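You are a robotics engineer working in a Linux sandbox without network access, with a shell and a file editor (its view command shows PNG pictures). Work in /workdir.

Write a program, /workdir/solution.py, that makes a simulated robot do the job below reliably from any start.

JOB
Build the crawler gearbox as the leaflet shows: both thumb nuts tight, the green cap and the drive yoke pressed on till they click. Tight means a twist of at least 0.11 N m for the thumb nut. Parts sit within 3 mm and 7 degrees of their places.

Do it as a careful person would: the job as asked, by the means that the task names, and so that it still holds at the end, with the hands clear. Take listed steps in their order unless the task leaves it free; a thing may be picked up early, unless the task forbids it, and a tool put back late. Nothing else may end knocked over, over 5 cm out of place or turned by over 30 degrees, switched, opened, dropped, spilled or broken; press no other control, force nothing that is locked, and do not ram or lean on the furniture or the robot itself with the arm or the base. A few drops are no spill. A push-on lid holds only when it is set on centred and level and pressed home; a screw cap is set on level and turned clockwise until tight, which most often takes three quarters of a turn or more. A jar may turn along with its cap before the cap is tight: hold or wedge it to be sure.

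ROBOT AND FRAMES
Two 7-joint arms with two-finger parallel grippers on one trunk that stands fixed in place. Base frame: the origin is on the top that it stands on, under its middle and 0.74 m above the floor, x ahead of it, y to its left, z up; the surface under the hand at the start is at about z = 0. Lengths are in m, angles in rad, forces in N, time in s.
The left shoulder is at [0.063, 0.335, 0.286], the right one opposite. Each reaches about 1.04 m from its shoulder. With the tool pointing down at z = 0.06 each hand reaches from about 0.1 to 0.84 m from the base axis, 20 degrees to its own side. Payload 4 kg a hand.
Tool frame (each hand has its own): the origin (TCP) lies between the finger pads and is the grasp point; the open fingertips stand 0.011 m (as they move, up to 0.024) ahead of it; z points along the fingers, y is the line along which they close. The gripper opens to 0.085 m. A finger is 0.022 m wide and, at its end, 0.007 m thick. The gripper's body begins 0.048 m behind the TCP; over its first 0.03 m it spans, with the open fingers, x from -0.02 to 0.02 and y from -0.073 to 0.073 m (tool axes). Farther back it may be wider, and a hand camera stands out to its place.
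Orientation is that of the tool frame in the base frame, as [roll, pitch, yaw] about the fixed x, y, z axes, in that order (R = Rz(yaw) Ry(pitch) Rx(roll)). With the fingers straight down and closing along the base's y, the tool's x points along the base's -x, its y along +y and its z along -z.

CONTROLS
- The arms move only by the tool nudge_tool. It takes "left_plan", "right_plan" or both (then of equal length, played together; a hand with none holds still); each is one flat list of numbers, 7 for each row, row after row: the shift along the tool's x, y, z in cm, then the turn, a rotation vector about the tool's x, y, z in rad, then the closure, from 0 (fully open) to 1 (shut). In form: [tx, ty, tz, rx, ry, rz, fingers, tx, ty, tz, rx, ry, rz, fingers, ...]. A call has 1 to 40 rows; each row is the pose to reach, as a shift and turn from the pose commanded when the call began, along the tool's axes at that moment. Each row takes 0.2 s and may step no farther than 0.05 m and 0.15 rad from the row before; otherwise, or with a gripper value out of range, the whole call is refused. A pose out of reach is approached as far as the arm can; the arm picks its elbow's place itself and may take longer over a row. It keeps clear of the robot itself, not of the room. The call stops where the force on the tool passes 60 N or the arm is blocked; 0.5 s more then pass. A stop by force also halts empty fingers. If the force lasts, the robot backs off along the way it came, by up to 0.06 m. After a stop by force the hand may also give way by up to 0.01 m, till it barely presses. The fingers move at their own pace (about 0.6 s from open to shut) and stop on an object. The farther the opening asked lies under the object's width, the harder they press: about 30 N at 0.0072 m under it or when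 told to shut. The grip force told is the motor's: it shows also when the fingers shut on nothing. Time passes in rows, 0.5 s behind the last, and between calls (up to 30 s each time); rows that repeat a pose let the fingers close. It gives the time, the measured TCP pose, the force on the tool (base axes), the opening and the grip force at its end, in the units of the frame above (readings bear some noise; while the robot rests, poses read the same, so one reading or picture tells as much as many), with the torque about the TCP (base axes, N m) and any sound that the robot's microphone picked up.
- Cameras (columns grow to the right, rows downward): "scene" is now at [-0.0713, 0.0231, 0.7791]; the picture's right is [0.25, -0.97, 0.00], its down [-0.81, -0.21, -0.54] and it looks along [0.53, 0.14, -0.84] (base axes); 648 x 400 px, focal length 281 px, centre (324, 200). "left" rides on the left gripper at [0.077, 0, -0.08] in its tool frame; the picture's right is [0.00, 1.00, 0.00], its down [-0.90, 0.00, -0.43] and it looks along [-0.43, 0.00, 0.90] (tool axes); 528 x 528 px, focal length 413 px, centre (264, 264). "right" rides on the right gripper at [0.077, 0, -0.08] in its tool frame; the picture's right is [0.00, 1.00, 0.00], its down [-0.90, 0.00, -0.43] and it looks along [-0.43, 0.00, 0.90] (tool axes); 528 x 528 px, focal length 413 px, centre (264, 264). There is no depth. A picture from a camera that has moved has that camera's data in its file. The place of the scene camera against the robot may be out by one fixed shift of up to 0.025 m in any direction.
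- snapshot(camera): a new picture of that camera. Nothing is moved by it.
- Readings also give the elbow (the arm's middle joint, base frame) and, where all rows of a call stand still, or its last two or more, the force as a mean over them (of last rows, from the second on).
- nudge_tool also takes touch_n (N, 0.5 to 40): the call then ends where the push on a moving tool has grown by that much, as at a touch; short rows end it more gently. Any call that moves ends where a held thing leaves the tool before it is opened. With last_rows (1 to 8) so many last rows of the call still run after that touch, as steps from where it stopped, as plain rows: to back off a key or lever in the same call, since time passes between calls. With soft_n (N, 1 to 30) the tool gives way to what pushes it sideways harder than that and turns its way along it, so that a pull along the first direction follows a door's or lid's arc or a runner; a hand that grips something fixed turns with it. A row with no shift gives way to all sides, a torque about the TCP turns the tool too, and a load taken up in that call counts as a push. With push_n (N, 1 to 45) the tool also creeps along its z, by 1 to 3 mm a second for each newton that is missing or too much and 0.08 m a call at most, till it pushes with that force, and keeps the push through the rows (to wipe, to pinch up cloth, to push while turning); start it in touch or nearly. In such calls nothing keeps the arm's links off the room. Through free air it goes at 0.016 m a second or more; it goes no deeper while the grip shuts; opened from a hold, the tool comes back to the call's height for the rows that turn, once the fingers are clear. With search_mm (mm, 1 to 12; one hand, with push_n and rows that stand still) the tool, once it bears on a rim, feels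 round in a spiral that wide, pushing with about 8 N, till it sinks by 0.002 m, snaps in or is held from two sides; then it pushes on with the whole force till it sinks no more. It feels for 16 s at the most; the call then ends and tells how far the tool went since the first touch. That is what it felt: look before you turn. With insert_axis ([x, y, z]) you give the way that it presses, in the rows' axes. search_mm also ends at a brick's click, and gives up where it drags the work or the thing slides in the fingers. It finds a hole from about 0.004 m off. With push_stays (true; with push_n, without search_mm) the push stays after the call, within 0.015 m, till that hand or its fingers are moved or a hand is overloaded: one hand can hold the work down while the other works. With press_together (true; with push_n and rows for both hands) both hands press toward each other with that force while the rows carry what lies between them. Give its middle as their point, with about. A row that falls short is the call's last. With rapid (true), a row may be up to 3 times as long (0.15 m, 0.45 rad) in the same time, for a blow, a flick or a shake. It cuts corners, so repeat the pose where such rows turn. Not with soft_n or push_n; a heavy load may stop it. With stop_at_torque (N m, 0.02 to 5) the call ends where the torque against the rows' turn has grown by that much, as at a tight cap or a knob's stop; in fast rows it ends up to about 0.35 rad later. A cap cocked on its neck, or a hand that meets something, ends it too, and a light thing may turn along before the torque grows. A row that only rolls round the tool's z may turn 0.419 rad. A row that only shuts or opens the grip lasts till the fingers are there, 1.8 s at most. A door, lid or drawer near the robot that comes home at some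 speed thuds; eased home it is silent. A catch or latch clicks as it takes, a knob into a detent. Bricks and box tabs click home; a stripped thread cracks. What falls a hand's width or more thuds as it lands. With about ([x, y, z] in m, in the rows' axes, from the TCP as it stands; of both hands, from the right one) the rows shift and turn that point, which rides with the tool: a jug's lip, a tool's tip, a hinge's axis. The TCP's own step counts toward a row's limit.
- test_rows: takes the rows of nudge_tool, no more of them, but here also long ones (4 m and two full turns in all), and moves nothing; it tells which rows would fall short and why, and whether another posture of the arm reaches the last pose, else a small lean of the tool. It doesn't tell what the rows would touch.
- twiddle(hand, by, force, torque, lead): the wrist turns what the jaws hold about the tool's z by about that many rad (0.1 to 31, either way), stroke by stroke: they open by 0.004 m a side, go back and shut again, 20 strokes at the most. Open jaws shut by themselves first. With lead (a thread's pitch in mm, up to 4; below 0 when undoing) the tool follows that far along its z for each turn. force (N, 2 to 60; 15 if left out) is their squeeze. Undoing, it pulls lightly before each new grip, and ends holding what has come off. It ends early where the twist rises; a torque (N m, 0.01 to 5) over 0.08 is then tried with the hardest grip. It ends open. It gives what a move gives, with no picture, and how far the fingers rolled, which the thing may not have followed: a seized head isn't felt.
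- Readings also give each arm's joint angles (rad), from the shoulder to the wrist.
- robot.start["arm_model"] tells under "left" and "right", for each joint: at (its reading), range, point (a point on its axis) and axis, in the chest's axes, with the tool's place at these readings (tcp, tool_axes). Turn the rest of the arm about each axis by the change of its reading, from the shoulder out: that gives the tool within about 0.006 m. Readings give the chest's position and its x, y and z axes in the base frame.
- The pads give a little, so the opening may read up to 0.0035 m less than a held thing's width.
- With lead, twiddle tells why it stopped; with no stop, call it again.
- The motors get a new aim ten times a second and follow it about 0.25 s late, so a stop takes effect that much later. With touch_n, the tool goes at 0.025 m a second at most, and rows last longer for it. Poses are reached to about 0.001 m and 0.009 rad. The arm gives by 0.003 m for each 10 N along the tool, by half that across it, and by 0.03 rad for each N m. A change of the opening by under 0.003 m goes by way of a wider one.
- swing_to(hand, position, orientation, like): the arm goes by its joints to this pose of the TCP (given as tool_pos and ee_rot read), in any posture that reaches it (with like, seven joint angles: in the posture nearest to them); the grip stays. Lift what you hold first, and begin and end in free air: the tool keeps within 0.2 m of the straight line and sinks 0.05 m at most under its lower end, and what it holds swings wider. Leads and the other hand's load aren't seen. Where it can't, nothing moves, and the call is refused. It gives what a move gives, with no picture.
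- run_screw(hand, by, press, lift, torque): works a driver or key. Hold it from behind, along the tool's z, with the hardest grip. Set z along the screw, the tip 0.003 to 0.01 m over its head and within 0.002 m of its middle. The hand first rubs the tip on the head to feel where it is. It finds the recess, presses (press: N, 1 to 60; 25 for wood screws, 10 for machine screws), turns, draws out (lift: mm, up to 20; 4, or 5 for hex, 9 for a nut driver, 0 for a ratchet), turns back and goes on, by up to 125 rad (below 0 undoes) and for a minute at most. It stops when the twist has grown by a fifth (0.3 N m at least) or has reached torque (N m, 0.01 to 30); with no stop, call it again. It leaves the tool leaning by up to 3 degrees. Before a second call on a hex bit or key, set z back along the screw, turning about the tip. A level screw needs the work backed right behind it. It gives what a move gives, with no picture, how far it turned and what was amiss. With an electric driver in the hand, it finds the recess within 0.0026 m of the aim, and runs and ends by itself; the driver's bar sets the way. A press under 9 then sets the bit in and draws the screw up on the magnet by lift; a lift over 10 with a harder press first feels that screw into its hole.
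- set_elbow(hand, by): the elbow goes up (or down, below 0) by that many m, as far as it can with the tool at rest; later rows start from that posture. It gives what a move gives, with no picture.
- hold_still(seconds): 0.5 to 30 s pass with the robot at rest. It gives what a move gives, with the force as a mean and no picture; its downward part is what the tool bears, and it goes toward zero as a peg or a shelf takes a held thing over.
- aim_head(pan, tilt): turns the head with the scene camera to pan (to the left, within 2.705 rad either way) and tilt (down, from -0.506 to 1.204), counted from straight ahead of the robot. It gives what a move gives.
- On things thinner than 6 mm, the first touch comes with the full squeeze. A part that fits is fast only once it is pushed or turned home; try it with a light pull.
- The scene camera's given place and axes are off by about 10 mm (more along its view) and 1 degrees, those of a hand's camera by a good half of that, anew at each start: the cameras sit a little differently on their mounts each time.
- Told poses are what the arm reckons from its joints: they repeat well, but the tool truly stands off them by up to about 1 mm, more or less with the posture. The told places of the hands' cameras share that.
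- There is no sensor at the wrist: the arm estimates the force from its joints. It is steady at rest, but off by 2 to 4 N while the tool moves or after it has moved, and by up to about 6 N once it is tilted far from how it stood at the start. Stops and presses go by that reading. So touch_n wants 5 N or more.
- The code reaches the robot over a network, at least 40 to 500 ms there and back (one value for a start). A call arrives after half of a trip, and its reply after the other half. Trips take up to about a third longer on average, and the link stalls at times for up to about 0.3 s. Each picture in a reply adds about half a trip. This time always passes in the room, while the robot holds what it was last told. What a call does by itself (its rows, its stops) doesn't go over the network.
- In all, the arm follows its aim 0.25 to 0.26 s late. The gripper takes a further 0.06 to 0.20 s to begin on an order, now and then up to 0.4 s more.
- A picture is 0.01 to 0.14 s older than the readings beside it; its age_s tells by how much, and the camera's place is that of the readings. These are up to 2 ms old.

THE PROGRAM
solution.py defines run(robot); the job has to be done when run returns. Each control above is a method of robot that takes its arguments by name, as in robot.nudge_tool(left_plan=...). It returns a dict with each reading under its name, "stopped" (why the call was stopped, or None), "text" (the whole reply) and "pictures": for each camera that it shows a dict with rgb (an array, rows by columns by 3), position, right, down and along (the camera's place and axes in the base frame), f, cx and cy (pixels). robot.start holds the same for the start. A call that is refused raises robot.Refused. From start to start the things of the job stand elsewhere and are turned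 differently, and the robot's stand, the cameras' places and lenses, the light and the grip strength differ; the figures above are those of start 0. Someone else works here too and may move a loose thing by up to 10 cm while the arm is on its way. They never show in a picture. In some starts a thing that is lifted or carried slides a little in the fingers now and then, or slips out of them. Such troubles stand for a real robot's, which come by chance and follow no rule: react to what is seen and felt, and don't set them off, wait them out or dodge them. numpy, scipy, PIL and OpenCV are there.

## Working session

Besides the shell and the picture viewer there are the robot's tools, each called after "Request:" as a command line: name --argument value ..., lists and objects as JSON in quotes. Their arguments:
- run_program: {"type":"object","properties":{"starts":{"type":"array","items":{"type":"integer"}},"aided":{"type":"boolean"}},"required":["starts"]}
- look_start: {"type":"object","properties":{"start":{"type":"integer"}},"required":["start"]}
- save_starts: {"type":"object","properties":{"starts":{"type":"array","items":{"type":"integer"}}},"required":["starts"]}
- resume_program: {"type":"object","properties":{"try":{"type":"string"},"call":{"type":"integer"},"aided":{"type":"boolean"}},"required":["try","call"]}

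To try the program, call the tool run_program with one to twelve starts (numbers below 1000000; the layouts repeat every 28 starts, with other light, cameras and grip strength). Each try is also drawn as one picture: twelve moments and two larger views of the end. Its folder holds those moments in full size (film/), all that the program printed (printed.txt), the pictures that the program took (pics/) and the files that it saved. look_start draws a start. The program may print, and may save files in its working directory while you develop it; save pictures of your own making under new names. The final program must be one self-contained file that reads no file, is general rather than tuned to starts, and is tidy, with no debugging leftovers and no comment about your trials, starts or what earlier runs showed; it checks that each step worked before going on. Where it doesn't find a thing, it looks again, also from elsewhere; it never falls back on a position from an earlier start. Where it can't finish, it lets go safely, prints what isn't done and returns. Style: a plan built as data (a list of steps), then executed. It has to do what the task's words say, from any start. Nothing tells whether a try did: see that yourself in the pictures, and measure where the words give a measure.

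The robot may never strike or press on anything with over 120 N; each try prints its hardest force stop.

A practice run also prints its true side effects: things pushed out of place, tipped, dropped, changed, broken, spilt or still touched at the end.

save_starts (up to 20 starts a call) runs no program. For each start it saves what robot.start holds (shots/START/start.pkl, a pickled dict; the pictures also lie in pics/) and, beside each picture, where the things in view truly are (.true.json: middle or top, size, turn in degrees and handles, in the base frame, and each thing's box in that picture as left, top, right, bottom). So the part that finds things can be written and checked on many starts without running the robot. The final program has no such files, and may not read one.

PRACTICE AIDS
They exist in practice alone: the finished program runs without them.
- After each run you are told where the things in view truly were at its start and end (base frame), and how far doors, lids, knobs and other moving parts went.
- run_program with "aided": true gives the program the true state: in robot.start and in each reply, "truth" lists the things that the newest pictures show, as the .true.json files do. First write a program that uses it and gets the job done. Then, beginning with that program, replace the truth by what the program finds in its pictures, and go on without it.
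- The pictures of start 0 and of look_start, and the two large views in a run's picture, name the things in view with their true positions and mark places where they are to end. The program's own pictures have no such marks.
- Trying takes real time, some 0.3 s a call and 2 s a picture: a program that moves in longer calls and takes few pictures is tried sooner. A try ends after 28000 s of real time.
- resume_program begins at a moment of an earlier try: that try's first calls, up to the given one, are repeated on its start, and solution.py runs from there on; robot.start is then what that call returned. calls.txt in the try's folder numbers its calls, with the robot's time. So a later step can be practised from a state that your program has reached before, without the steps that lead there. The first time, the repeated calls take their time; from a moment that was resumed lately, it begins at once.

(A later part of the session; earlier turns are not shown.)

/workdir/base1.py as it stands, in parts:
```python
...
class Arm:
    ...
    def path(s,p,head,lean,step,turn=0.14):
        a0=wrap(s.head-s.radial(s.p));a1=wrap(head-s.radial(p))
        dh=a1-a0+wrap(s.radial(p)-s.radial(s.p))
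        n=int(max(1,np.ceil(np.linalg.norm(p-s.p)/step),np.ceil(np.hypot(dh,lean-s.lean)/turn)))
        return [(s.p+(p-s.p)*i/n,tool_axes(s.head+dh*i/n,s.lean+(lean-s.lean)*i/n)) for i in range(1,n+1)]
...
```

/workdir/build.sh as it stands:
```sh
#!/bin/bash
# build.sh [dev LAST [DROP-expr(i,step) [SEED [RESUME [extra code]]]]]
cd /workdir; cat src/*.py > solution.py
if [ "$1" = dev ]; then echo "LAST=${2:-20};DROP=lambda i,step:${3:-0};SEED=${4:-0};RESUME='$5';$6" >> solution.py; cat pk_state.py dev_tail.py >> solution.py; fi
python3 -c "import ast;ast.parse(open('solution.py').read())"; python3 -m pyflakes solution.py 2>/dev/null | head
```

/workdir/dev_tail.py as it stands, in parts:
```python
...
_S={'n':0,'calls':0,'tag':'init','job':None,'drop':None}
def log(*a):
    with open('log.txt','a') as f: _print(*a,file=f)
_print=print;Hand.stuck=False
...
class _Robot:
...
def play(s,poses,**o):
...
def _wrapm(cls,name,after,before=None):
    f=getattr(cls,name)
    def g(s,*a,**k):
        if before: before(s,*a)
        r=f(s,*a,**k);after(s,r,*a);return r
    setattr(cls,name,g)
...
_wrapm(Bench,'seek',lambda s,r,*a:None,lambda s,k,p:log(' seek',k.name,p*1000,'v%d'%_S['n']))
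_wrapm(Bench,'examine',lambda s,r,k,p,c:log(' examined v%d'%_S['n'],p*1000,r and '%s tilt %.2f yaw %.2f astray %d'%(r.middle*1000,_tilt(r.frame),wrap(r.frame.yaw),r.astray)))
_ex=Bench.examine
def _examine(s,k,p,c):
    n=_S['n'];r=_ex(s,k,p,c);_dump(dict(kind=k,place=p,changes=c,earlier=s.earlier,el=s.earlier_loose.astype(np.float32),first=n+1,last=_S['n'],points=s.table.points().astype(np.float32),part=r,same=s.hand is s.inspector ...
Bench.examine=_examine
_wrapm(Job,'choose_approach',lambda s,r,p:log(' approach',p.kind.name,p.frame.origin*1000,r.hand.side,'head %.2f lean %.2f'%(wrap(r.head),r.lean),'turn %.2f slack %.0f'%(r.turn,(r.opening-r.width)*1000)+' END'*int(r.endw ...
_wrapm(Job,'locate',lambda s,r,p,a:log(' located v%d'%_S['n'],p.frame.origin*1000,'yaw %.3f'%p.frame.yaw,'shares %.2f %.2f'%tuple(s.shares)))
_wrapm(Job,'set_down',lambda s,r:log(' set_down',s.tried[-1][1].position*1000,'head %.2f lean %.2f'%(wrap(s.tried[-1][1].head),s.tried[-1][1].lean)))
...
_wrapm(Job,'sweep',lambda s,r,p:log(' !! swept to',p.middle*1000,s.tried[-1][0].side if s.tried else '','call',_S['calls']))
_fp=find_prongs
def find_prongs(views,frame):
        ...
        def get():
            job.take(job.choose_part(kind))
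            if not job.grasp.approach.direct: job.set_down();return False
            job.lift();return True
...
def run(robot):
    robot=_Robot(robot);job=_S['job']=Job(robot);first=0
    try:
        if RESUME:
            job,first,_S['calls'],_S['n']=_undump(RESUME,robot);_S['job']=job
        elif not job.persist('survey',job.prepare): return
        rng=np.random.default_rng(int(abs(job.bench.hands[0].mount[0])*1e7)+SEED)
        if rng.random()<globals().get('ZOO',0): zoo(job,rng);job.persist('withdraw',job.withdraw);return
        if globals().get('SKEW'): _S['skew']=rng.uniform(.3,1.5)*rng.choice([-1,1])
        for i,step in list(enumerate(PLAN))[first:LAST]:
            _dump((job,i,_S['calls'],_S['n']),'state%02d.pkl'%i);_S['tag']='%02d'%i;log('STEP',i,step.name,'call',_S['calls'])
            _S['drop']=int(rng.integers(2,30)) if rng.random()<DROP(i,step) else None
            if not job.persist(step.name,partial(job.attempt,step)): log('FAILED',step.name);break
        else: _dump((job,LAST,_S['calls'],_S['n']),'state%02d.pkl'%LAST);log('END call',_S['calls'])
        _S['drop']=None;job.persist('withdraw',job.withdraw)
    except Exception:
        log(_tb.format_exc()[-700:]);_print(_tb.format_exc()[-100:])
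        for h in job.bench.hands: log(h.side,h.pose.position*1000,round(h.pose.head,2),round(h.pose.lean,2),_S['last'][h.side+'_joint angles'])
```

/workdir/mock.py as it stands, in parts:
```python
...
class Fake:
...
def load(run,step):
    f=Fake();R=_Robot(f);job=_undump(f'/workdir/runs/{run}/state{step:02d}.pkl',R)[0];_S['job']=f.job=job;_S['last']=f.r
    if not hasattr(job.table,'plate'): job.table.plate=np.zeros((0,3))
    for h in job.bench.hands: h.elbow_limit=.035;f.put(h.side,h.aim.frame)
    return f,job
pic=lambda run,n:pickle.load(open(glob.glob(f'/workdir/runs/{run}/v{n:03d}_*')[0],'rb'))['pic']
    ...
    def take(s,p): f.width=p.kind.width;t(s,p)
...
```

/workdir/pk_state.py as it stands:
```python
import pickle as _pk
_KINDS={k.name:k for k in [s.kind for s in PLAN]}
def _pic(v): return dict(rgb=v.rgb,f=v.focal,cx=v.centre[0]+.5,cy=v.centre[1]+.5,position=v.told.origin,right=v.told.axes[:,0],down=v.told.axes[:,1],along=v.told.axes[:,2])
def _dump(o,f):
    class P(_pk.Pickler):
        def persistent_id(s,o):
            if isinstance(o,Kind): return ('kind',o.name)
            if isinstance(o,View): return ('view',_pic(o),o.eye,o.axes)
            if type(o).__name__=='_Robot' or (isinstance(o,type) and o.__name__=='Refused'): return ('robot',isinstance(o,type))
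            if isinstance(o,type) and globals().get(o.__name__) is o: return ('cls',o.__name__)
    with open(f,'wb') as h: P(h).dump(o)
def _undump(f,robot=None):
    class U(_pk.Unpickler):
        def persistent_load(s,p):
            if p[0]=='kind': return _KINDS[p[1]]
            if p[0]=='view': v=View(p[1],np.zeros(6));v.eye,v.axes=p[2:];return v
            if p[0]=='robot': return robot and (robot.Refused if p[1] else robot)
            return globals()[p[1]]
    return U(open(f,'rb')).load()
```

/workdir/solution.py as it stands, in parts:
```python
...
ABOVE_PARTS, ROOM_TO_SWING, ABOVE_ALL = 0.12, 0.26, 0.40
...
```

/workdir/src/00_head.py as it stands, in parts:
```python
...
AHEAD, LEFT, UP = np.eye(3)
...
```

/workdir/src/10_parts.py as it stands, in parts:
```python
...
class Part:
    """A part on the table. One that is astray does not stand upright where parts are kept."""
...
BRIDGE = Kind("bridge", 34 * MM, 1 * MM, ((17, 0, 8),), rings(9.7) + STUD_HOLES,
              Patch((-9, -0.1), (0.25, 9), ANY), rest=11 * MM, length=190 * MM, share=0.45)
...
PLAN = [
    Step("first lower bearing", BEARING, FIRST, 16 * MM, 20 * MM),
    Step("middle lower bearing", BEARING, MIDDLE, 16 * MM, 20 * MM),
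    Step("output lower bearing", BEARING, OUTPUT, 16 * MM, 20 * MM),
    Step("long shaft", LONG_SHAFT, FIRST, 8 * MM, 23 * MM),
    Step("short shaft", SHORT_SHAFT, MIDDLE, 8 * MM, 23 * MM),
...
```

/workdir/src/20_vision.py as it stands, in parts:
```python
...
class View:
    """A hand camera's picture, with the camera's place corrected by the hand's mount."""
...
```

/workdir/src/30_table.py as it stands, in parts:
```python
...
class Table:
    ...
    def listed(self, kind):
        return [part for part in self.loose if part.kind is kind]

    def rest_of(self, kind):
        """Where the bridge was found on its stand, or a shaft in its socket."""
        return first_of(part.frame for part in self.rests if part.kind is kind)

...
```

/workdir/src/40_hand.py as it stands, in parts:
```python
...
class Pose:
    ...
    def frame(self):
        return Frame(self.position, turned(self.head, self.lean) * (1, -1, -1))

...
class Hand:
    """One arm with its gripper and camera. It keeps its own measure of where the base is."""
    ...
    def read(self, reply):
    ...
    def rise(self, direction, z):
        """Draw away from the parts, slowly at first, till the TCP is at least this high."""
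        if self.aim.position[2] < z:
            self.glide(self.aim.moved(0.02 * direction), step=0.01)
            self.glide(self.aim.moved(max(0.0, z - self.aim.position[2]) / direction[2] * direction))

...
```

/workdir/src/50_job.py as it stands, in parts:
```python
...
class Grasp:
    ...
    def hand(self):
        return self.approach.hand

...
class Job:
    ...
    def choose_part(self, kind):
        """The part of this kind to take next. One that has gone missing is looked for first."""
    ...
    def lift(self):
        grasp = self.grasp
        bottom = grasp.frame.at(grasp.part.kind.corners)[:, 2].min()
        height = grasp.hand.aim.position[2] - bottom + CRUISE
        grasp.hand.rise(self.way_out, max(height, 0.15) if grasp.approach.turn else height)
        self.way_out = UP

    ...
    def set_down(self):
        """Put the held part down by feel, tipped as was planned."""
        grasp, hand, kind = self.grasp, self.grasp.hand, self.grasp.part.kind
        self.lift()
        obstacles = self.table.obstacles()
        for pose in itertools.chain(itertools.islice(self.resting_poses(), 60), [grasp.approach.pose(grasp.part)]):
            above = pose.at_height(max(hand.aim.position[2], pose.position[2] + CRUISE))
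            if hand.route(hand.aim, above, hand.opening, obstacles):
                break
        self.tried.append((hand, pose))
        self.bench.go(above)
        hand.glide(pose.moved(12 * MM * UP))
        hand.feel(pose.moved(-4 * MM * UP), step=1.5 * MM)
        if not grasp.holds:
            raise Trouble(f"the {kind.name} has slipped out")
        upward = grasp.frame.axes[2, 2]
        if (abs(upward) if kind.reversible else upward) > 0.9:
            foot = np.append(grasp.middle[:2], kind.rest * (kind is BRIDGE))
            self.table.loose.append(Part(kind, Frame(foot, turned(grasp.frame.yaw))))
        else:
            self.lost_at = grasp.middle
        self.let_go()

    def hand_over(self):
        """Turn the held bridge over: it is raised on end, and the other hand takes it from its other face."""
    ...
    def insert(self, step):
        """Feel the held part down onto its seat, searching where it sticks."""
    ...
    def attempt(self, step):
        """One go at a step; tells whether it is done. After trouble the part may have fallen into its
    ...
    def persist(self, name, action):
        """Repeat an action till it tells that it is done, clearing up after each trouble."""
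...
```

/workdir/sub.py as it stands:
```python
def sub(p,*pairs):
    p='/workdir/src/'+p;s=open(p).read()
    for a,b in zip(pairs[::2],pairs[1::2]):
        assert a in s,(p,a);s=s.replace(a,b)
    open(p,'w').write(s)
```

```bash
cd /workdir; python3 - <<'E'
s=open('dev_tail.py').read()
s=s.replace("def _examine(s,k,p,c):\n    n=_S['n'];r=_ex(s,k,p,c)","def _examine(s,k,p,c,sl):\n    n=_S['n'];r=_ex(s,k,p,c,sl)").replace("lambda s,r,k,p,c:log(' examined","lambda s,r,k,p,c,sl:log(' examined")
s=s.replace("""            job,first,_S['calls'],_S['n']=_undump(RESUME,robot);_S['job']=job
""","""            fresh=job;job,first,_S['calls'],_S['n']=_undump(RESUME,robot);_S['job']=job
            for a,b in zip([job,job.bench]+job.bench.hands,[fresh,fresh.bench]+fresh.bench.hands): a.__dict__.update({k:v for k,v in b.__dict__.items() if k not in a.__dict__})
""")
s=s.replace("""        if globals().get('SKEW')""","""        if rng.random()<globals().get('FLIP',0) and not RESUME:
            log('STEP -1 flip')
            def flip():
                job.take(job.choose_part(BRIDGE))
                if job.grasp.approach.direct: job.hand_over()
                job.set_down();job.lost_at=None
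                if not job.table.listed(BRIDGE): job.table.loose.append(Part(BRIDGE,job.table.rest_of(BRIDGE)))
                return True
            job.persist('flip',flip)
        if globals().get('SKEW')""")
s=s.replace("""_fp=find_prongs""","""_wrapm(Job,'hand_over',lambda s,r:log(' !! handed over to',s.grasp.hand.side,s.grasp.hold.origin*1000,'call',_S['calls']))
_fp=find_prongs""")
s=s.replace("'shares %.2f %.2f'%tuple(s.shares)","'shares %.2f %.2f'%tuple(getattr(s,'shares',(0,0)))")
open('dev_tail.py','w').write(s)
s=open('mock.py').read()
s=s.replace("for h in job.bench.hands: h.elbow_limit=.035;","job.bench.slants=itertools.cycle((0,.5))\n    for h in job.bench.hands: h.offsets=[];h.elbow_limit=.035;")
open('mock.py','w').write(s)
E
./build.sh dev 20; cat > /tmp/b.py <<'E'
exec(open('/workdir/mock.py').read().split("if __name__")[0])
f,job=load('032_start24',11);f.width=.034;f.pics=[pic('032_start24',n) for n in (118,119)]
_l=Hand.look
def lk(s):
    s.play([s.aim]*2);d=f.pics.pop(0) if f.pics else f.start['pictures'][s.side];return View(d,pickle.load(open(glob.glob('/workdir/runs/032_start24/v118*')[0],'rb'))['mount'])
Hand.look=lk
_p=Hand.play
def pl(s,poses,**o): r=_p(s,poses,**o);log(s.side,len(poses),s.aim.position*1000,'h%.2f l%.2f c%.2f'%(s.aim.head,s.aim.lean,s.closure));return r
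Hand.play=pl
log(job.attempt(PLAN[11]),[(p.frame.origin*1000,p.frame.yaw) for p in job.table.listed(BRIDGE)],job.lost_at)
_print(open('log.txt').read()[:4000])
E
python3 -W ignore /tmp/b.py
```

```text
 approach bridge [364.9 -13.6  10.9] right head 1.62 lean 0.00 turn 0.00 slack 12 call 0
  #1 nudge_tool {} t3 [296.4 -95.4 140. ] F [0.0, 0.0, 0.0] M [0.0, 0.0, 0.0] w46.0 
right 3 [296.4 -95.4 140. ] h2.97 l0.00 c0.46
  #2 nudge_tool {} t4 [302.9 -93.  140. ] F [0.0, 0.0, 0.0] M [0.0, 0.0, 0.0] w46.0 
right 3 [302.9 -93.  140. ] h2.85 l0.00 c0.46
  #3 nudge_tool {} t5 [315.8 -88.1 140. ] F [0.0, 0.0, 0.0] M [0.0, 0.0, 0.0] w46.0 
right 3 [315.8 -88.1 140. ] h2.60 l0.00 c0.46
  #4 nudge_tool {} t6 [328.8 -83.2 140. ] F [0.0, 0.0, 0.0] M [0.0, 0.0, 0.0] w46.0 
right 3 [328.8 -83.2 140. ] h2.36 l0.00 c0.46
  #5 nudge_tool {} t7 [341.7 -78.3 140. ] F [0.0, 0.0, 0.0] M [0.0, 0.0, 0.0] w46.0 
right 3 [341.7 -78.3 140. ] h2.11 l0.00 c0.46
  #6 nudge_tool {} t8 [354.6 -73.4 140. ] F [0.0, 0.0, 0.0] M [0.0, 0.0, 0.0] w46.0 
right 3 [354.6 -73.4 140. ] h1.86 l0.00 c0.46
  #7 nudge_tool {} t9 [367.6 -68.5 140. ] F [0.0, 0.0, 0.0] M [0.0, 0.0, 0.0] w46.0 
right 3 [367.6 -68.5 140. ] h1.62 l0.00 c0.46
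  #8 nudge_tool {} t10 [367.6 -68.5 135. ] F [0.0, 0.0, 0.0] M [0.0, 0.0, 0.0] w46.0 
right 2 [367.6 -68.5 135. ] h1.62 l0.00 c0.46
  #9 swing_to {} t11 [367.6 -68.5 135. ] F [0.0, 0.0, 0.0] M [0.0, 0.0, 0.0] w46.0 
  #10 nudge_tool {} t12 [367.6 -68.5 135. ] F [0.0, 0.0, 0.0] M [0.0, 0.0, 0.0] w46.0 
right 2 [367.6 -68.5 135. ] h1.62 l0.00 c0.46
  #11 nudge_tool {} t13 [364.9 -13.6 135. ] F [0.0, 0.0, 0.0] M [0.0, 0.0, 0.0] w46.0 
right 3 [364.9 -13.6 135. ] h1.62 l0.00 c0.46
  #12 swing_to {} t14 [366.  -12.4  80.8] F [0.0, 0.0, 0.0] M [0.0, 0.0, 0.0] w46.0 
  #13 nudge_tool {} t15 [366.  -12.4  80.8] F [0.0, 0.0, 0.0] M [0.0, 0.0, 0.0] w46.0 
right 2 [366.  -12.4  80.8] h1.62 l0.00 c0.46
 located v0 [365.7 -12.3  17.3] yaw -1.527 shares 0.85 0.85
  #14 nudge_tool {} t16 [365.7 -12.3  63.4] F [0.0, 0.0, 0.0] M [0.0, 0.0, 0.0] w46.0 
right 2 [365.7 -12.3  63.4] h1.61 l0.00 c0.46
  #15 nudge_tool {'touch_n': 6.0} t17 [365.7 -12.3  33.4] F [0.0, 0.0, 0.0] M [0.0, 0.0, 0.0] w46.0 
right 9 [365.7 -12.3  33.4] h1.61 l0.00 c0.46
  #16 nudge_tool {} t18 [365.7 -12.3  33.4] F [0.0, 0.0, 0.0] M [0.0, 0.0, 0.0] w34.0 
right 3 [365.7 -12.3  33.4] h1.61 l0.00 c1.00
  #17 nudge_tool {} t19 [365.7 -12.3  46.7] F [0.0, 0.0, 0.0] M [0.0, 0.0, 0.0] w34.0 
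right 3 [365.7 -12.3  46.7] h1.61 l0.00 c1.00
  #18 nudge_tool {} t20 [365.7 -12.3  53.4] F [0.0, 0.0, 0.0] M [0.0, 0.0, 0.0] w34.0 
right 2 [365.7 -12.3  53.4] h1.61 l0.00 c1.00
  #19 nudge_tool {} t21 [365.7 -12.3 112.1] F [0.0, 0.0, 0.0] M [0.0, 0.0, 0.0] w34.0 
right 3 [365.7 -12.3 112.1] h1.61 l0.00 c1.00
  #20 nudge_tool {} t22 [367.1 -18.2 120. ] F [0.0, 0.0, 0.0] M [0.0, 0.0, 0.0] w34.0 
right 3 [367.1 -18.2 120. ] h1.49 l0.00 c1.00
  #21 nudge_tool {} t23 [369.8 -30.  120. ] F [0.0, 0.0, 0.0] M [0.0, 0.0, 0.0] w34.0 
right 3 [369.8 -30.  120. ] h1.23 l0.00 c1.00
  #22 nudge_tool {} t24 [372.6 -41.8 120. ] F [0.0, 0.0, 0.0] M [0.0, 0.0, 0.0] w34.0 
right 3 [372.6 -41.8 120. ] h0.98 l0.00 c1.00
  #23 nudge_tool {} t25 [375.3 -53.6 120. ] F [0.0, 0.0, 0.0] M [0.0, 0.0, 0.0] w34.0 
right 3 [375.3 -53.6 120. ] h0.72 l0.00 c1.00
  #24 nudge_tool {} t26 [378.  -65.5 120. ] F [0.0, 0.0, 0.0] M [0.0, 0.0, 0.0] w34.0 
right 3 [378.  -65.5 120. ] h0.47 l0.00 c1.00
  #25 nudge_tool {} t27 [380.8 -77.3 120. ] F [0.0, 0.0, 0.0] M [0.0, 0.0, 0.0] w34.0 
right 3 [380.8 -77.3 120. ] h0.21 l0.00 c1.00
  #26 nudge_tool {} t28 [383.5 -89.1 120. ] F [0.0, 0.0, 0.0] M [0.0, 0.0, 0.0] w34.0 
right 3 [383.5 -89.1 120. ] h-0.04 l0.00 c1.00
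  #27 nudge_tool {} t29 [ 386.3 -100.9  120. ] F [0.0, 0.0, 0.0] M [0.0, 0.0, 0.0] w34.0 
right 3 [ 386.3 -100.9  120. ] h-0.30 l0.00 c1.00
  #28 nudge_tool {} t30 [ 389.  -112.7  120. ] F [0.0, 0.0, 0.0] M [0.0, 0.0, 0.0] w34.0 
right 3 [ 389.  -112.7  120. ] h-0.55 l0.00 c1.00
  #29 nudge_tool {} t31 [ 391.8 -124.5  120. ] F [0.0, 0.0, 0.0] M [0.0, 0.0, 0.0] w34.0 
right 3 [ 391.8 -124.5  120. ] h-0.81 l0.00 c1.00
  #30 nudge_tool {} t32 [ 394.5 -136.4  120. ] F [0.0, 0.0, 0.0] M [0.
```

```bash
cd /workdir; python3 - <<'E'
import sys;sys.path.insert(0,'/workdir')
from sub import sub
sub('50_job.py','''        self.lift()
        giver.travel''','''        giver.rise(UP, ROOM_TO_SWING)
        giver.travel''')
E
./build.sh dev 20; sed -i 's/^_print(open.*/_print("".join(l for l in open("log.txt") if "nudge_tool" not in l)[-3300:])/' /tmp/b.py; python3 -W ignore /tmp/b.py | cut -c1-90 | awk 'NR%2==0 || /!!|swing|set_down|False/'
```

```text
left 3 [394.4 160.  400. ] h1.32 l0.00 c0.25
left 2 [400. 160. 420.] h1.57 l0.00 c0.25
  #57 swing_to {} t59 [400. 160. 420.] F [0.0, 0.0, 0.0] M [0.0, 0.0, 0.0] w64.0 
right 3 [ 400.  -138.9  407.7] h-1.57 l0.24 c1.00
right 3 [400.  -96.8 383.1] h-1.57 l0.72 c1.00
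right 3 [400.  -54.7 358.5] h-1.57 l1.21 c1.00
right 2 [400.  -23.1 340. ] h-1.57 l1.57 c1.00
left 3 [400.  121.  407.7] h1.57 l0.48 c0.25
left 3 [400.   81.9 395.4] h1.57 l0.97 c0.25
left 3 [400.   42.9 383.1] h1.57 l1.45 c0.25
left 3 [400.   23.1 380. ] h1.57 l1.57 c0.25
left 3 [400.   13.1 380. ] h1.57 l1.57 c1.00
right 3 [400.  -44.2 352.3] h-1.57 l1.33 c0.25
right 3 [400.  -86.3 376.9] h-1.57 l0.85 c0.25
right 3 [ 400.  -128.4  401.5] h-1.57 l0.36 c0.25
right 2 [ 400. -160.  420.] h-1.57 l0.00 c0.25
  #84 swing_to {} t86 [ 500. -330.  600.] F [0.0, 0.0, 0.0] M [0.0, 0.0, 0.0] w64.0 
left 3 [400.   58.3 392.3] h1.57 l1.09 c1.00
left 3 [400.  103.5 404.6] h1.57 l0.60 c1.00
left 3 [400.  148.7 416.9] h1.57 l0.12 c1.00
 !! handed over to left [40.   0.  20.1] call 91
left 3 [395.4 143.3 420. ] h1.18 l0.00 c1.00
left 3 [389.3 120.9 420. ] h0.67 l0.00 c1.00
left 3 [383.1  98.6 420. ] h0.15 l0.00 c1.00
left 3 [377.   76.3 420. ] h-0.36 l0.00 c1.00
left 3 [370.9  54.  420. ] h-0.88 l0.00 c1.00
left 3 [364.7  31.6 420. ] h-1.39 l0.00 c1.00
  #105 swing_to {} t107 [363.2  26.  420. ] F [0.0, 0.0, 0.0] M [0.0, 0.0, 0.0] w34.0 
left 3 [363.2  26.  304.2] h-1.52 l0.00 c1.00
left 3 [363.2  26.  188.4] h-1.52 l0.00 c1.00
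left 3 [363.2  26.   72.6] h-1.52 l0.00 c1.00
left 12 [363.2  26.   27.7] h-1.52 l0.00 c1.00
left 3 [363.2  26.   27.7] h-1.52 l0.00 c0.51
left 3 [363.2  26.   95.9] h-1.52 l0.00 c0.51
 set_down [363.2  26.   31.7] head -1.52 lean 0.00
False [(array([365.2, -13.9,  11. ]), np.float64(-1.5210608273472137))] None
```

```bash
cd /workdir; ./build.sh dev 20 '1 if i==11 else .15*(step.kind is BEARING)' 3 '' 'FLIP=0.7'
```

```text
(no output)
```

Request:
run_program --starts '[14,15,16,17,18,19,20,21,22,23,24,25]'

```text
start 14: the program ran to its end; ended at 4401 s after 2939 calls; force stops 0; side effects: gb gear small on the floor; picture: runs/033_start14/film.png
truly, at the start (base frame, m): ball bearing middle [0.208, 0.248, 0.004], turned 101.0 degrees; ball bearing middle [0.282, 0.196, 0.004], turned 3.0 degrees; ball bearing middle [0.322, 0.308, 0.004], turned 149.0 degrees; ball bearing middle [0.319, 0.254, 0.004], turned -129.0 degrees; ball bearing middle [0.364, 0.208, 0.004], turned 65.0 degrees; ball bearing middle [0.436, 0.242, 0.004], turned -166.0 degrees; long shaft middle [0.439, 0.081, 0.039], turned -106.0 degrees; short shaft middle [0.427, 0.038, 0.029], turned -106.0 degrees; output shaft middle [0.451, 0.124, 0.034], turned -106.0 degrees; small gear middle [0.138, -0.096, 0.008], turned -67.0 degrees; idler gear middle [0.504, -0.244, 0.008], turned 148.0 degrees; large gear middle [0.286, -0.157, 0.008], turned -160.0 degrees; spur gear middle [0.263, -0.279, 0.006], turned 88.0 degrees; bearing bridge middle [0.36, 0.003, 0.016], turned -90.0 degrees; spacer middle [0.44, -0.19, 0.012], turned 155.0 degrees; spacer middle [0.317, -0.215, 0.012], turned -165.0 degrees
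truly, at the end (base frame, m): ball bearing middle [0.277, -0.03, 0.02], turned 104.0 degrees; ball bearing middle [0.277, 0.045, 0.02], turned 3.0 degrees; ball bearing middle [0.322, 0.308, 0.004], turned 149.0 degrees; ball bearing middle [0.319, 0.254, 0.004], turned -129.0 degrees; ball bearing middle [0.277, 0.015, 0.02], turned 34.0 degrees; ball bearing middle [0.436, 0.242, 0.004], turned -166.0 degrees; long shaft middle [0.277, 0.045, 0.041], turned -106.0 degrees; short shaft middle [0.277, 0.015, 0.031], turned -106.0 degrees; output shaft middle [0.277, -0.03, 0.036], turned -106.0 degrees; idler gear middle [0.504, -0.244, 0.008], turned 148.0 degrees; large gear middle [0.286, -0.157, 0.008], turned -160.0 degrees; spur gear middle [0.263, -0.279, 0.006], turned 88.0 degrees; bearing bridge middle [0.36, 0.003, 0.012], turned 90.0 degrees; spacer middle [0.44, -0.19, 0.012], turned 155.0 degrees; spacer middle [0.317, -0.215, 0.012], turned -165.0 degrees; thumb nut middle [0.138, 0.043, 0.009], turned 133.0 degrees
t')
                              ^^^^^^^^^^^^^^^^^^^^^^^^^^^^^^^^^^^^
RuntimeError: dev time limit

start 15: the program ran to its end; ended at 2373 s after 1297 calls; force stops 0; side effects: none; picture: runs/033_start15/film.png
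truly, at the start (base frame, m): ball bearing middle [0.194, -0.099, 0.004], turned 173.0 degrees; ball bearing middle [0.192, -0.031, 0.004], turned 54.0 degrees; ball bearing middle [0.298, 0.049, 0.004], turned 149.0 degrees; ball bearing middle [0.399, 0.18, 0.004], turned 94.0 degrees; ball bearing middle [0.43, -0.081, 0.004], turned 114.0 degrees; ball bearing middle [0.185, 0.018, 0.004], turned -138.0 degrees; long shaft middle [0.427, 0.071, 0.039], turned -89.0 degrees; short shaft middle [0.428, 0.026, 0.029], turned -89.0 degrees; output shaft middle [0.427, 0.116, 0.034], turned -89.0 degrees; small gear middle [0.504, -0.353, 0.008], turned -129.0 degrees; idler gear middle [0.317, -0.262, 0.008], turned 138.0 degrees; large gear middle [0.452, -0.206, 0.008], turned 167.0 degrees; spur gear middle [0.133, -0.164, 0.006], turned 15.0 degrees; bearing bridge middle [0.371, -0.112, 0.016], turned -96.0 degrees; spacer middle [0.44, -0.294, 0.012], turned 23.0 degrees; spacer middle [0.387, -0.247, 0.012], turned 87.0 degrees
truly, at the end (base frame, m): ball bearing middle [0.277, -0.13, 0.049], turned 94.0 degrees; ball bearing middle [0.277, -0.085, 0.049], turned 114.0 degrees; long shaft middle [0.277, -0.055, 0.041], turned -56.0 degrees; short shaft middle [0.277, -0.085, 0.031], turned -90.0 degrees; idler gear middle [0.277, -0.085, 0.031], turned 138.0 degrees; large gear middle [0.277, -0.13, 0.031], turned 122.0 degrees; spur gear middle [0.277, -0.055, 0.059], turned 15.0 degrees; bearing bridge middle [0.277, -0.093, 0.045], turned -90.0 degrees; thumb nut middle [0.277, -0.175, 0.054], turned 19.0 degrees; thumb nut middle [0.277, -0.01, 0.054], turned -119.0 degrees; retaining cap middle [0.277, -0.055, 0.073], turned 168.0 degrees;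 drive yoke middle [0.277, -0.13, 0.066], turned -88.0 degrees

start 16: the program ran to its end; ended at 3001 s after 1537 calls; force stops 0; side effects: none; picture: runs/033_start16/film.png
truly, at the start (base frame, m): ball bearing middle [0.289, 0.17, 0.004], turned -162.0 degrees; ball bearing middle [0.469, 0.029, 0.004], turned -84.0 degrees; ball bearing middle [0.275, 0.083, 0.004], turned -46.0 degrees; ball bearing middle [0.367, 0.132, 0.004], turned -33.0 degrees; ball bearing middle [0.408, -0.214, 0.004], turned -151.0 degrees; ball bearing middle [0.159, -0.052, 0.004], turned -159.0 degrees; long shaft middle [0.459, -0.074, 0.039], turned -85.0 degrees; short shaft middle [0.463, -0.119, 0.029], turned -85.0 degrees; output shaft middle [0.455, -0.029, 0.034], turned -85.0 degrees; small gear middle [0.371, -0.406, 0.008], turned 17.0 degrees; idler gear middle [0.436, -0.336, 0.008], turned 16.0 degrees; large gear middle [0.181, -0.285, 0.008], turned -7.0 degrees; spur gear middle [0.281, -0.298, 0.006], turned -25.0 degrees; bearing bridge middle [0.39, -0.06, 0.016], turned -89.0 degrees; spacer middle [0.176, 0.042, 0.012], turned -11.0 degrees; spacer middle [0.337, 0.05, 0.012], turned 97.0 degrees
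truly, at the end (base frame, m): ball bearing middle [0.277, -0.13, 0.049], turned -164.0 degrees; ball bearing middle [0.277, -0.085, 0.049], turned -34.0 degrees; long shaft middle [0.277, -0.055, 0.041], turned -85.0 degrees; short shaft middle [0.277, -0.085, 0.031], turned -80.0 degrees; output shaft middle [0.277, -0.13, 0.036], turned -85.0 degrees; idler gear middle [0.277, -0.085, 0.031], turned 17.0 degrees; large gear middle [0.277, -0.13, 0.031], turned -8.0 degrees; spur gear middle [0.277, -0.054, 0.059], turned -27.0 degrees; bearing bridge middle [0.277, -0.092, 0.045], turned -90.0 degrees; thumb nut middle [0.277, -0.175, 0.054], turned 171.0 degrees; thumb nut middle [0.277, -0.01, 0.054], turned -108.0 degrees; retaining cap middle [0.277, -0.055, 0.073], turned 0.0 degrees; drive yoke middle [0.277, -0.13, 0.066], turned -90.0 degrees

start 17: the program ran to its end; ended at 4402 s after 3069 calls; force stops 0; side effects: none; picture: runs/033_start17/film.png
truly, at the start (base frame, m): ball bearing middle [0.159, 0.183, 0.004], turned 76.0 degrees; ball bearing middle [0.149, 0.008, 0.004], turned -176.0 degrees; ball bearing middle [0.132, 0.235, 0.004], turned 101.0 degrees; ball bearing middle [0.308, 0.24, 0.004], turned -173.0 degrees; ball bearing middle [0.486, 0.243, 0.004], turned -124.0 degrees; ball bearing middle [0.146, 0.09, 0.004], turned -38.0 degrees; long shaft middle [0.455, 0.104, 0.039], turned -89.0 degrees; short shaft middle [0.456, 0.059, 0.029], turned -89.0 degrees; output shaft middle [0.454, 0.149, 0.034], turned -89.0 degrees; small gear middle [0.352, 0.173, 0.008], turned -36.0 degrees; idler gear middle [0.25, -0.232, 0.008], turned 100.0 degrees; large gear middle [0.179, -0.228, 0.008], turned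 -86.0 degrees; spur gear middle [0.391, -0.143, 0.006], turned -45.0 degrees; bearing bridge middle [0.372, 0.016, 0.016], turned -81.0 degrees; spacer middle [0.356, 0.212, 0.012], turned 84.0 degrees; spacer middle [0.434, -0.061, 0.012], turned 6.0 degrees
truly, at the end (base frame, m): ball bearing middle [0.277, 0.045, 0.049], turned -171.0 degrees; ball bearing middle [0.277, 0.015, 0.049], turned -166.0 degrees; long shaft middle [0.277, 0.045, 0.041], turned -89.0 degrees; short shaft middle [0.277, 0.015, 0.031], turned -89.0 degrees; output shaft middle [0.277, -0.029, 0.036], turned -89.0 degrees; idler gear middle [0.277, 0.015, 0.031], turned 70.0 degrees; large gear middle [0.277, -0.029, 0.031], turned -86.0 degrees; spur gear middle [0.391, -0.143, 0.006], turned -45.0 degrees; bearing bridge middle [0.277, 0.007, 0.045], turned -90.0 degrees; thumb nut middle [0.273, 0.172, 0.009], turned 71.0 degrees; thumb nut middle [0.206, 0.273, 0.009], turned 17.0 degrees; retaining cap middle [0.181, -0.051, 0.008], turned 20.0 degrees; drive yoke middle [0.312, -0.155, 0.012], turned 117.0 degrees; plate rest middle [0.384, 0.018, 0.006], turned -83.0 degrees; shaft holder middle [0.455, 0.104, 0.009], turned -89.0 degrees; leaflet middle [0.609, -0.027, 0.133], turned -92.0 degrees
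t')
                              ^^^^^^^^^^^^^^^^^^^^^^^^^^^^^^^^^^^^
RuntimeError: dev time limit

start 18: the program ran to its end; ended at 3447 s after 1824 calls; force stops 0; side effects: none; picture: runs/033_start18/film.png
truly, at the start (base frame, m): ball bearing middle [0.28, 0.295, 0.004], turned -77.0 degrees; ball bearing middle [0.17, 0.224, 0.004], turned 91.0 degrees; ball bearing middle [0.299, 0.196, 0.004], turned -92.0 degrees; ball bearing middle [0.344, 0.173, 0.004], turned 74.0 degrees; ball bearing middle [0.113, 0.253, 0.004], turned -163.0 degrees; ball bearing middle [0.193, 0.132, 0.004], turned 107.0 degrees; long shaft middle [0.429, 0.103, 0.039], turned -94.0 degrees; short shaft middle [0.426, 0.058, 0.029], turned -94.0 degrees; output shaft middle [0.432, 0.148, 0.034], turned -94.0 degrees; small gear middle [0.123, -0.014, 0.008], turned -5.0 degrees; idler gear middle [0.183, -0.189, 0.008], turned -121.0 degrees; large gear middle [0.31, -0.226, 0.008], turned -118.0 degrees; spur gear middle [0.371, -0.135, 0.006], turned 93.0 degrees; bearing bridge middle [0.36, 0.003, 0.016], turned -90.0 degrees; spacer middle [0.408, -0.303, 0.012], turned -152.0 degrees; spacer middle [0.196, -0.102, 0.012], turned -77.0 degrees
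truly, at the end (base frame, m): ball bearing middle [0.277, 0.015, 0.049], turned -76.0 degrees; ball bearing middle [0.277, -0.03, 0.049], turned 159.0 degrees; short shaft middle [0.277, 0.015, 0.031], turned -94.0 degrees; idler gear middle [0.277, 0.015, 0.031], turned -121.0 degrees; large gear middle [0.277, -0.03, 0.031], turned -118.0 degrees; spur gear middle [0.277, 0.045, 0.059], turned 93.0 degrees; bearing bridge middle [0.277, 0.008, 0.045], turned -90.0 degrees; thumb nut middle [0.277, -0.075, 0.054], turned 28.0 degrees; thumb nut middle [0.277, 0.09, 0.054], turned 29.0 degrees; retaining cap middle [0.277, 0.045, 0.073], turned 71.0 degrees; drive yoke middle [0.277, -0.03, 0.066], turned 92.0 degrees

start 19: the program ran to its end; ended at 3308 s after 1765 calls; force stops 0; side effects: none; picture: runs/033_start19/film.png
truly, at the start (base frame, m): ball bearing middle [0.28, 0.178, 0.004], turned -163.0 degrees; ball bearing middle [0.207, 0.204, 0.004], turned 29.0 degrees; ball bearing middle [0.089, 0.08, 0.004], turned 68.0 degrees; ball bearing middle [0.235, 0.305, 0.004], turned -72.0 degrees; ball bearing middle [0.193, 0.111, 0.004], turned -70.0 degrees; long shaft middle [0.376, 0.051, 0.039], turned -87.0 degrees; short shaft middle [0.378, 0.006, 0.029], turned -87.0 degrees; output shaft middle [0.374, 0.095, 0.034], turned -87.0 degrees; small gear middle [0.135, -0.172, 0.008], turned 125.0 degrees; idler gear middle [0.33, -0.254, 0.008], turned 83.0 degrees; large gear middle [0.056, -0.138, 0.008], turned 75.0 degrees; spur gear middle [0.265, -0.267, 0.006], turned 85.0 degrees; bearing bridge middle [0.307, -0.036, 0.016], turned -89.0 degrees; spacer middle [0.291, -0.196, 0.012], turned 100.0 degrees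; spacer middle [0.392, -0.232, 0.012], turned 175.0 degrees; thumb nut middle [0.142, 0.015, 0.009], turned 64.0 degrees
truly, at the end (base frame, m): ball bearing middle [0.227, -0.035, 0.049], turned -8.0 degrees; ball bearing middle [0.227, -0.08, 0.049], turned -73.0 degrees; short shaft middle [0.227, -0.035, 0.031], turned -81.0 degrees; idler gear middle [0.227, -0.035, 0.031], turned 114.0 degrees; large gear middle [0.227, -0.08, 0.031], turned 74.0 degrees; spur gear middle [0.227, -0.005, 0.059], turned 86.0 degrees; bearing bridge middle [0.227, -0.042, 0.045], turned -90.0 degrees; thumb nut middle [0.227, 0.04, 0.054], turned -165.0 degrees; thumb nut middle [0.227, -0.125, 0.054], turned -100.0 degrees; retaining cap middle [0.227, -0.005, 0.073], turned -105.0 degrees; drive yoke middle [0.227, -0.08, 0.066], turned -91.0 degrees

start 20: the program ran to its end; ended at 2388 s after 1261 calls; force stops 0; side effects: none; picture: runs/033_start20/film.png
truly, at the start (base frame, m): ball bearing middle [0.295, 0.171, 0.004], turned -176.0 degrees; ball bearing middle [0.147, -0.06, 0.004], turned 179.0 degrees; ball bearing middle [0.457, 0.222, 0.004], turned 106.0 degrees; ball bearing middle [0.303, 0.218, 0.004], turned 171.0 degrees; ball bearing middle [0.09, 0.233, 0.004], turned -80.0 degrees; ball bearing middle [0.186, 0.042, 0.004], turned -177.0 degrees; long shaft middle [0.449, 0.102, 0.039], turned -111.0 degrees; short shaft middle [0.433, 0.06, 0.029], turned -111.0 degrees; output shaft middle [0.465, 0.144, 0.034], turned -111.0 degrees; small gear middle [0.42, -0.031, 0.008], turned -35.0 degrees; idler gear middle [0.435, -0.131, 0.008], turned 174.0 degrees; large gear middle [0.449, -0.297, 0.008], turned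 48.0 degrees; spur gear middle [0.279, -0.244, 0.006], turned -61.0 degrees; bearing bridge middle [0.355, -0.098, 0.016], turned -94.0 degrees; spacer middle [0.391, 0.302, 0.012], turned -82.0 degrees; spacer middle [0.201, -0.018, 0.012], turned 152.0 degrees
truly, at the end (base frame, m): ball bearing middle [0.277, 0.015, 0.049], turned 106.0 degrees; ball bearing middle [0.277, -0.03, 0.049], turned -79.0 degrees; long shaft middle [0.277, 0.045, 0.041], turned -110.0 degrees; short shaft middle [0.277, 0.015, 0.031], turned -111.0 degrees; idler gear middle [0.277, 0.015, 0.031], turned 174.0 degrees; large gear middle [0.277, -0.03, 0.031], turned 3.0 degrees; spur gear middle [0.277, 0.045, 0.059], turned -62.0 degrees; bearing bridge middle [0.277, 0.007, 0.045], turned -90.0 degrees; thumb nut middle [0.277, 0.09, 0.054], turned 2.0 degrees; thumb nut middle [0.277, -0.075, 0.054], turned -100.0 degrees; retaining cap middle [0.277, 0.045, 0.073], turned -122.0 degrees; drive yoke middle [0.277, -0.03, 0.066], turned -89.0 degrees

start 21: the program ran to its end; ended at 2595 s after 1329 calls; force stops 0; side effects: none; picture: runs/033_start21/film.png
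truly, at the start (base frame, m): ball bearing middle [0.433, -0.153, 0.004], turned 126.0 degrees; ball bearing middle [0.189, -0.094, 0.004], turned -174.0 degrees; ball bearing middle [0.29, 0.176, 0.004], turned -87.0 degrees; ball bearing middle [0.345, 0.132, 0.004], turned 73.0 degrees; ball bearing middle [0.055, 0.065, 0.004], turned 50.0 degrees; ball bearing middle [0.252, 0.124, 0.004], turned -43.0 degrees; long shaft middle [0.445, -0.017, 0.039], turned -107.0 degrees; short shaft middle [0.432, -0.06, 0.029], turned -107.0 degrees; output shaft middle [0.459, 0.026, 0.034], turned -107.0 degrees; small gear middle [0.164, -0.322, 0.008], turned 161.0 degrees; idler gear middle [0.357, -0.307, 0.008], turned 154.0 degrees; large gear middle [0.082, -0.102, 0.008], turned -70.0 degrees; spur gear middle [0.193, -0.241, 0.006], turned -113.0 degrees; bearing bridge middle [0.363, -0.056, 0.016], turned -94.0 degrees; spacer middle [0.346, -0.218, 0.012], turned -79.0 degrees; spacer middle [0.413, -0.244, 0.012], turned 56.0 degrees
truly, at the end (base frame, m): ball bearing middle [0.277, -0.085, 0.049], turned -89.0 degrees; ball bearing middle [0.277, -0.13, 0.049], turned 45.0 degrees; short shaft middle [0.277, -0.085, 0.031], turned -106.0 degrees; idler gear middle [0.277, -0.085, 0.031], turned 146.0 degrees; large gear middle [0.277, -0.13, 0.031], turned -71.0 degrees; spur gear middle [0.277, -0.055, 0.059], turned -116.0 degrees; bearing bridge middle [0.276, -0.092, 0.045], turned -90.0 degrees; thumb nut middle [0.277, -0.01, 0.054], turned -14.0 degrees; thumb nut middle [0.277, -0.175, 0.054], turned 115.0 degrees; retaining cap middle [0.277, -0.055, 0.073], turned -48.0 degrees; drive yoke middle [0.277, -0.13, 0.066], turned -91.0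 degrees

start 22: the program ran to its end; ended at 2425 s after 1446 calls; force stops 0; side effects: none; picture: runs/033_start22/film.png
truly, at the start (base frame, m): ball bearing middle [0.259, 0.184, 0.004], turned -92.0 degrees; ball bearing middle [0.345, 0.207, 0.004], turned 47.0 degrees; ball bearing middle [0.44, 0.303, 0.004], turned 61.0 degrees; ball bearing middle [0.117, 0.051, 0.004], turned -92.0 degrees; ball bearing middle [0.308, 0.251, 0.004], turned 165.0 degrees; ball bearing middle [0.391, 0.275, 0.004], turned -177.0 degrees; long shaft middle [0.437, -0.03, 0.039], turned -82.0 degrees; short shaft middle [0.444, -0.075, 0.029], turned -82.0 degrees; output shaft middle [0.431, 0.015, 0.034], turned -82.0 degrees; small gear middle [0.362, -0.163, 0.008], turned -64.0 degrees; idler gear middle [0.129, -0.186, 0.008], turned -2.0 degrees; large gear middle [0.255, -0.201, 0.008], turned 6.0 degrees; spur gear middle [0.106, -0.053, 0.006], turned 65.0 degrees; bearing bridge middle [0.368, -0.01, 0.016], turned -88.0 degrees; spacer middle [0.2, -0.11, 0.012], turned 149.0 degrees; spacer middle [0.348, 0.158, 0.012], turned 145.0 degrees
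truly, at the end (base frame, m): ball bearing middle [0.277, 0.015, 0.049], turned -175.0 degrees; long shaft middle [0.277, 0.045, 0.041], turned -81.0 degrees; idler gear middle [0.277, 0.015, 0.031], turned -2.0 degrees; large gear middle [0.277, -0.03, 0.031], turned 6.0 degrees; spur gear middle [0.277, 0.046, 0.059], turned 36.0 degrees; bearing bridge middle [0.277, 0.008, 0.045], turned -90.0 degrees; thumb nut middle [0.277, 0.09, 0.054], turned -117.0 degrees; thumb nut middle [0.277, -0.075, 0.054], turned 149.0 degrees; retaining cap middle [0.277, 0.046, 0.073], turned -161.0 degrees; drive yoke middle [0.277, -0.03, 0.066], turned -91.0 degrees

start 23: the program ran to its end; ended at 2991 s after 1493 calls; force stops 0; side effects: none; picture: runs/033_start23/film.png
truly, at the start (base frame, m): ball bearing middle [0.468, -0.209, 0.004], turned 113.0 degrees; ball bearing middle [0.17, 0.131, 0.004], turned 178.0 degrees; ball bearing middle [0.059, 0.129, 0.004], turned 32.0 degrees; ball bearing middle [0.333, 0.205, 0.004], turned 1.0 degrees; ball bearing middle [0.222, 0.171, 0.004], turned 53.0 degrees; long shaft middle [0.435, -0.031, 0.039], turned -82.0 degrees; short shaft middle [0.442, -0.076, 0.029], turned -82.0 degrees; output shaft middle [0.429, 0.013, 0.034], turned -82.0 degrees; small gear middle [0.336, -0.277, 0.008], turned -86.0 degrees; idler gear middle [0.279, -0.255, 0.008], turned -47.0 degrees; large gear middle [0.201, -0.058, 0.008], turned 161.0 degrees; spur gear middle [0.397, -0.245, 0.006], turned -110.0 degrees; bearing bridge middle [0.36, -0.097, 0.016], turned -90.0 degrees; spacer middle [0.392, 0.157, 0.012], turned -111.0 degrees; thumb nut middle [0.377, 0.081, 0.009], turned -114.0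 degrees; thumb nut middle [0.062, -0.066, 0.009], turned -69.0 degrees
truly, at the end (base frame, m): ball bearing middle [0.277, -0.13, 0.049], turned 32.0 degrees; ball bearing middle [0.277, -0.085, 0.049], turned 1.0 degrees; short shaft middle [0.277, -0.085, 0.031], turned -82.0 degrees; idler gear middle [0.277, -0.085, 0.031], turned -46.0 degrees; large gear middle [0.277, -0.13, 0.031], turned -124.0 degrees; spur gear middle [0.278, -0.055, 0.059], turned -110.0 degrees; bearing bridge middle [0.277, -0.092, 0.045], turned -90.0 degrees; thumb nut middle [0.277, -0.01, 0.054], turned -157.0 degrees; thumb nut middle [0.277, -0.175, 0.054], turned -97.0 degrees; retaining cap middle [0.277, -0.055, 0.073], turned 19.0 degrees; drive yoke middle [0.277, -0.13, 0.066], turned 90.0 degrees

start 24: the program ran to its end; ended at 3146 s after 1608 calls; force stops 0; side effects: none; picture: runs/033_start24/film.png
truly, at the start (base frame, m): ball bearing middle [0.117, 0.18, 0.004], turned 36.0 degrees; ball bearing middle [0.186, 0.002, 0.004], turned -135.0 degrees; ball bearing middle [0.153, 0.077, 0.004], turned 73.0 degrees; ball bearing middle [0.429, -0.204, 0.004], turned 175.0 degrees; ball bearing middle [0.417, -0.148, 0.004], turned 123.0 degrees; ball bearing middle [0.108, 0.043, 0.004], turned 106.0 degrees; long shaft middle [0.476, -0.029, 0.039], turned -93.0 degrees; short shaft middle [0.474, -0.073, 0.029], turned -93.0 degrees; output shaft middle [0.478, 0.016, 0.034], turned -93.0 degrees; small gear middle [0.121, -0.216, 0.008], turned 34.0 degrees; idler gear middle [0.365, -0.294, 0.008], turned 88.0 degrees; large gear middle [0.202, -0.268, 0.008], turned 177.0 degrees; spur gear middle [0.178, -0.087, 0.006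], turned -153.0 degrees; bearing bridge middle [0.365, -0.014, 0.016], turned -87.0 degrees; spacer middle [0.367, -0.399, 0.012], turned -69.0 degrees; spacer middle [0.28, -0.237, 0.012], turned -65.0 degrees
truly, at the end (base frame, m): ball bearing middle [0.277, -0.13, 0.049], turned 40.0 degrees; ball bearing middle [0.277, -0.085, 0.049], turned 91.0 degrees; short shaft middle [0.277, -0.085, 0.031], turned -148.0 degrees; idler gear middle [0.277, -0.085, 0.031], turned 95.0 degrees; large gear middle [0.277, -0.13, 0.031], turned 176.0 degrees; spur gear middle [0.277, -0.055, 0.059], turned -153.0 degrees; bearing bridge middle [0.277, -0.092, 0.045], turned -90.0 degrees; thumb nut middle [0.277, -0.01, 0.054], turned 91.0 degrees; thumb nut middle [0.277, -0.175, 0.054], turned 0.0 degrees; retaining cap middle [0.277, -0.055, 0.073], turned -142.0 degrees; drive yoke middle [0.277, -0.13, 0.066], turned 92.0 degrees

start 25: the program ran to its end; ended at 3328 s after 1787 calls; force stops 0; side effects: none; picture: runs/033_start25/film.png
truly, at the start (base frame, m): ball bearing middle [0.206, 0.264, 0.004], turned -130.0 degrees; ball bearing middle [0.282, 0.149, 0.004], turned 7.0 degrees; ball bearing middle [0.155, 0.357, 0.004], turned -66.0 degrees; ball bearing middle [0.136, 0.295, 0.004], turned -119.0 degrees; ball bearing middle [0.084, 0.162, 0.004], turned 130.0 degrees; ball bearing middle [0.239, 0.187, 0.004], turned 131.0 degrees; long shaft middle [0.413, 0.113, 0.039], turned -79.0 degrees; short shaft middle [0.421, 0.069, 0.029], turned -79.0 degrees; output shaft middle [0.404, 0.158, 0.034], turned -79.0 degrees; small gear middle [0.139, -0.115, 0.008], turned -83.0 degrees; idler gear middle [0.165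, -0.301, 0.008], turned -81.0 degrees; large gear middle [0.346, -0.146, 0.008], turned 177.0 degrees; spur gear middle [0.027, -0.204, 0.006], turned -42.0 degrees; bearing bridge middle [0.308, 0.007, 0.016], turned -90.0 degrees; spacer middle [0.272, -0.242, 0.012], turned -6.0 degrees; spacer middle [0.321, 0.212, 0.012], turned -38.0 degrees
truly, at the end (base frame, m): ball bearing middle [0.227, -0.03, 0.049], turned -67.0 degrees; ball bearing middle [0.227, 0.015, 0.049], turned -119.0 degrees; short shaft middle [0.227, 0.015, 0.031], turned -78.0 degrees; idler gear middle [0.227, 0.015, 0.031], turned -90.0 degrees; large gear middle [0.228, -0.03, 0.031], turned 177.0 degrees; spur gear middle [0.227, 0.045, 0.059], turned -72.0 degrees; bearing bridge middle [0.227, 0.008, 0.045], turned -90.0 degrees; thumb nut middle [0.227, -0.075, 0.054], turned -163.0 degrees; thumb nut middle [0.227, 0.09, 0.054], turned -84.0 degrees; retaining cap middle [0.227, 0.045, 0.073], turned 102.0 degrees; drive yoke middle [0.227, -0.03, 0.066], turned -91.0 degrees
```

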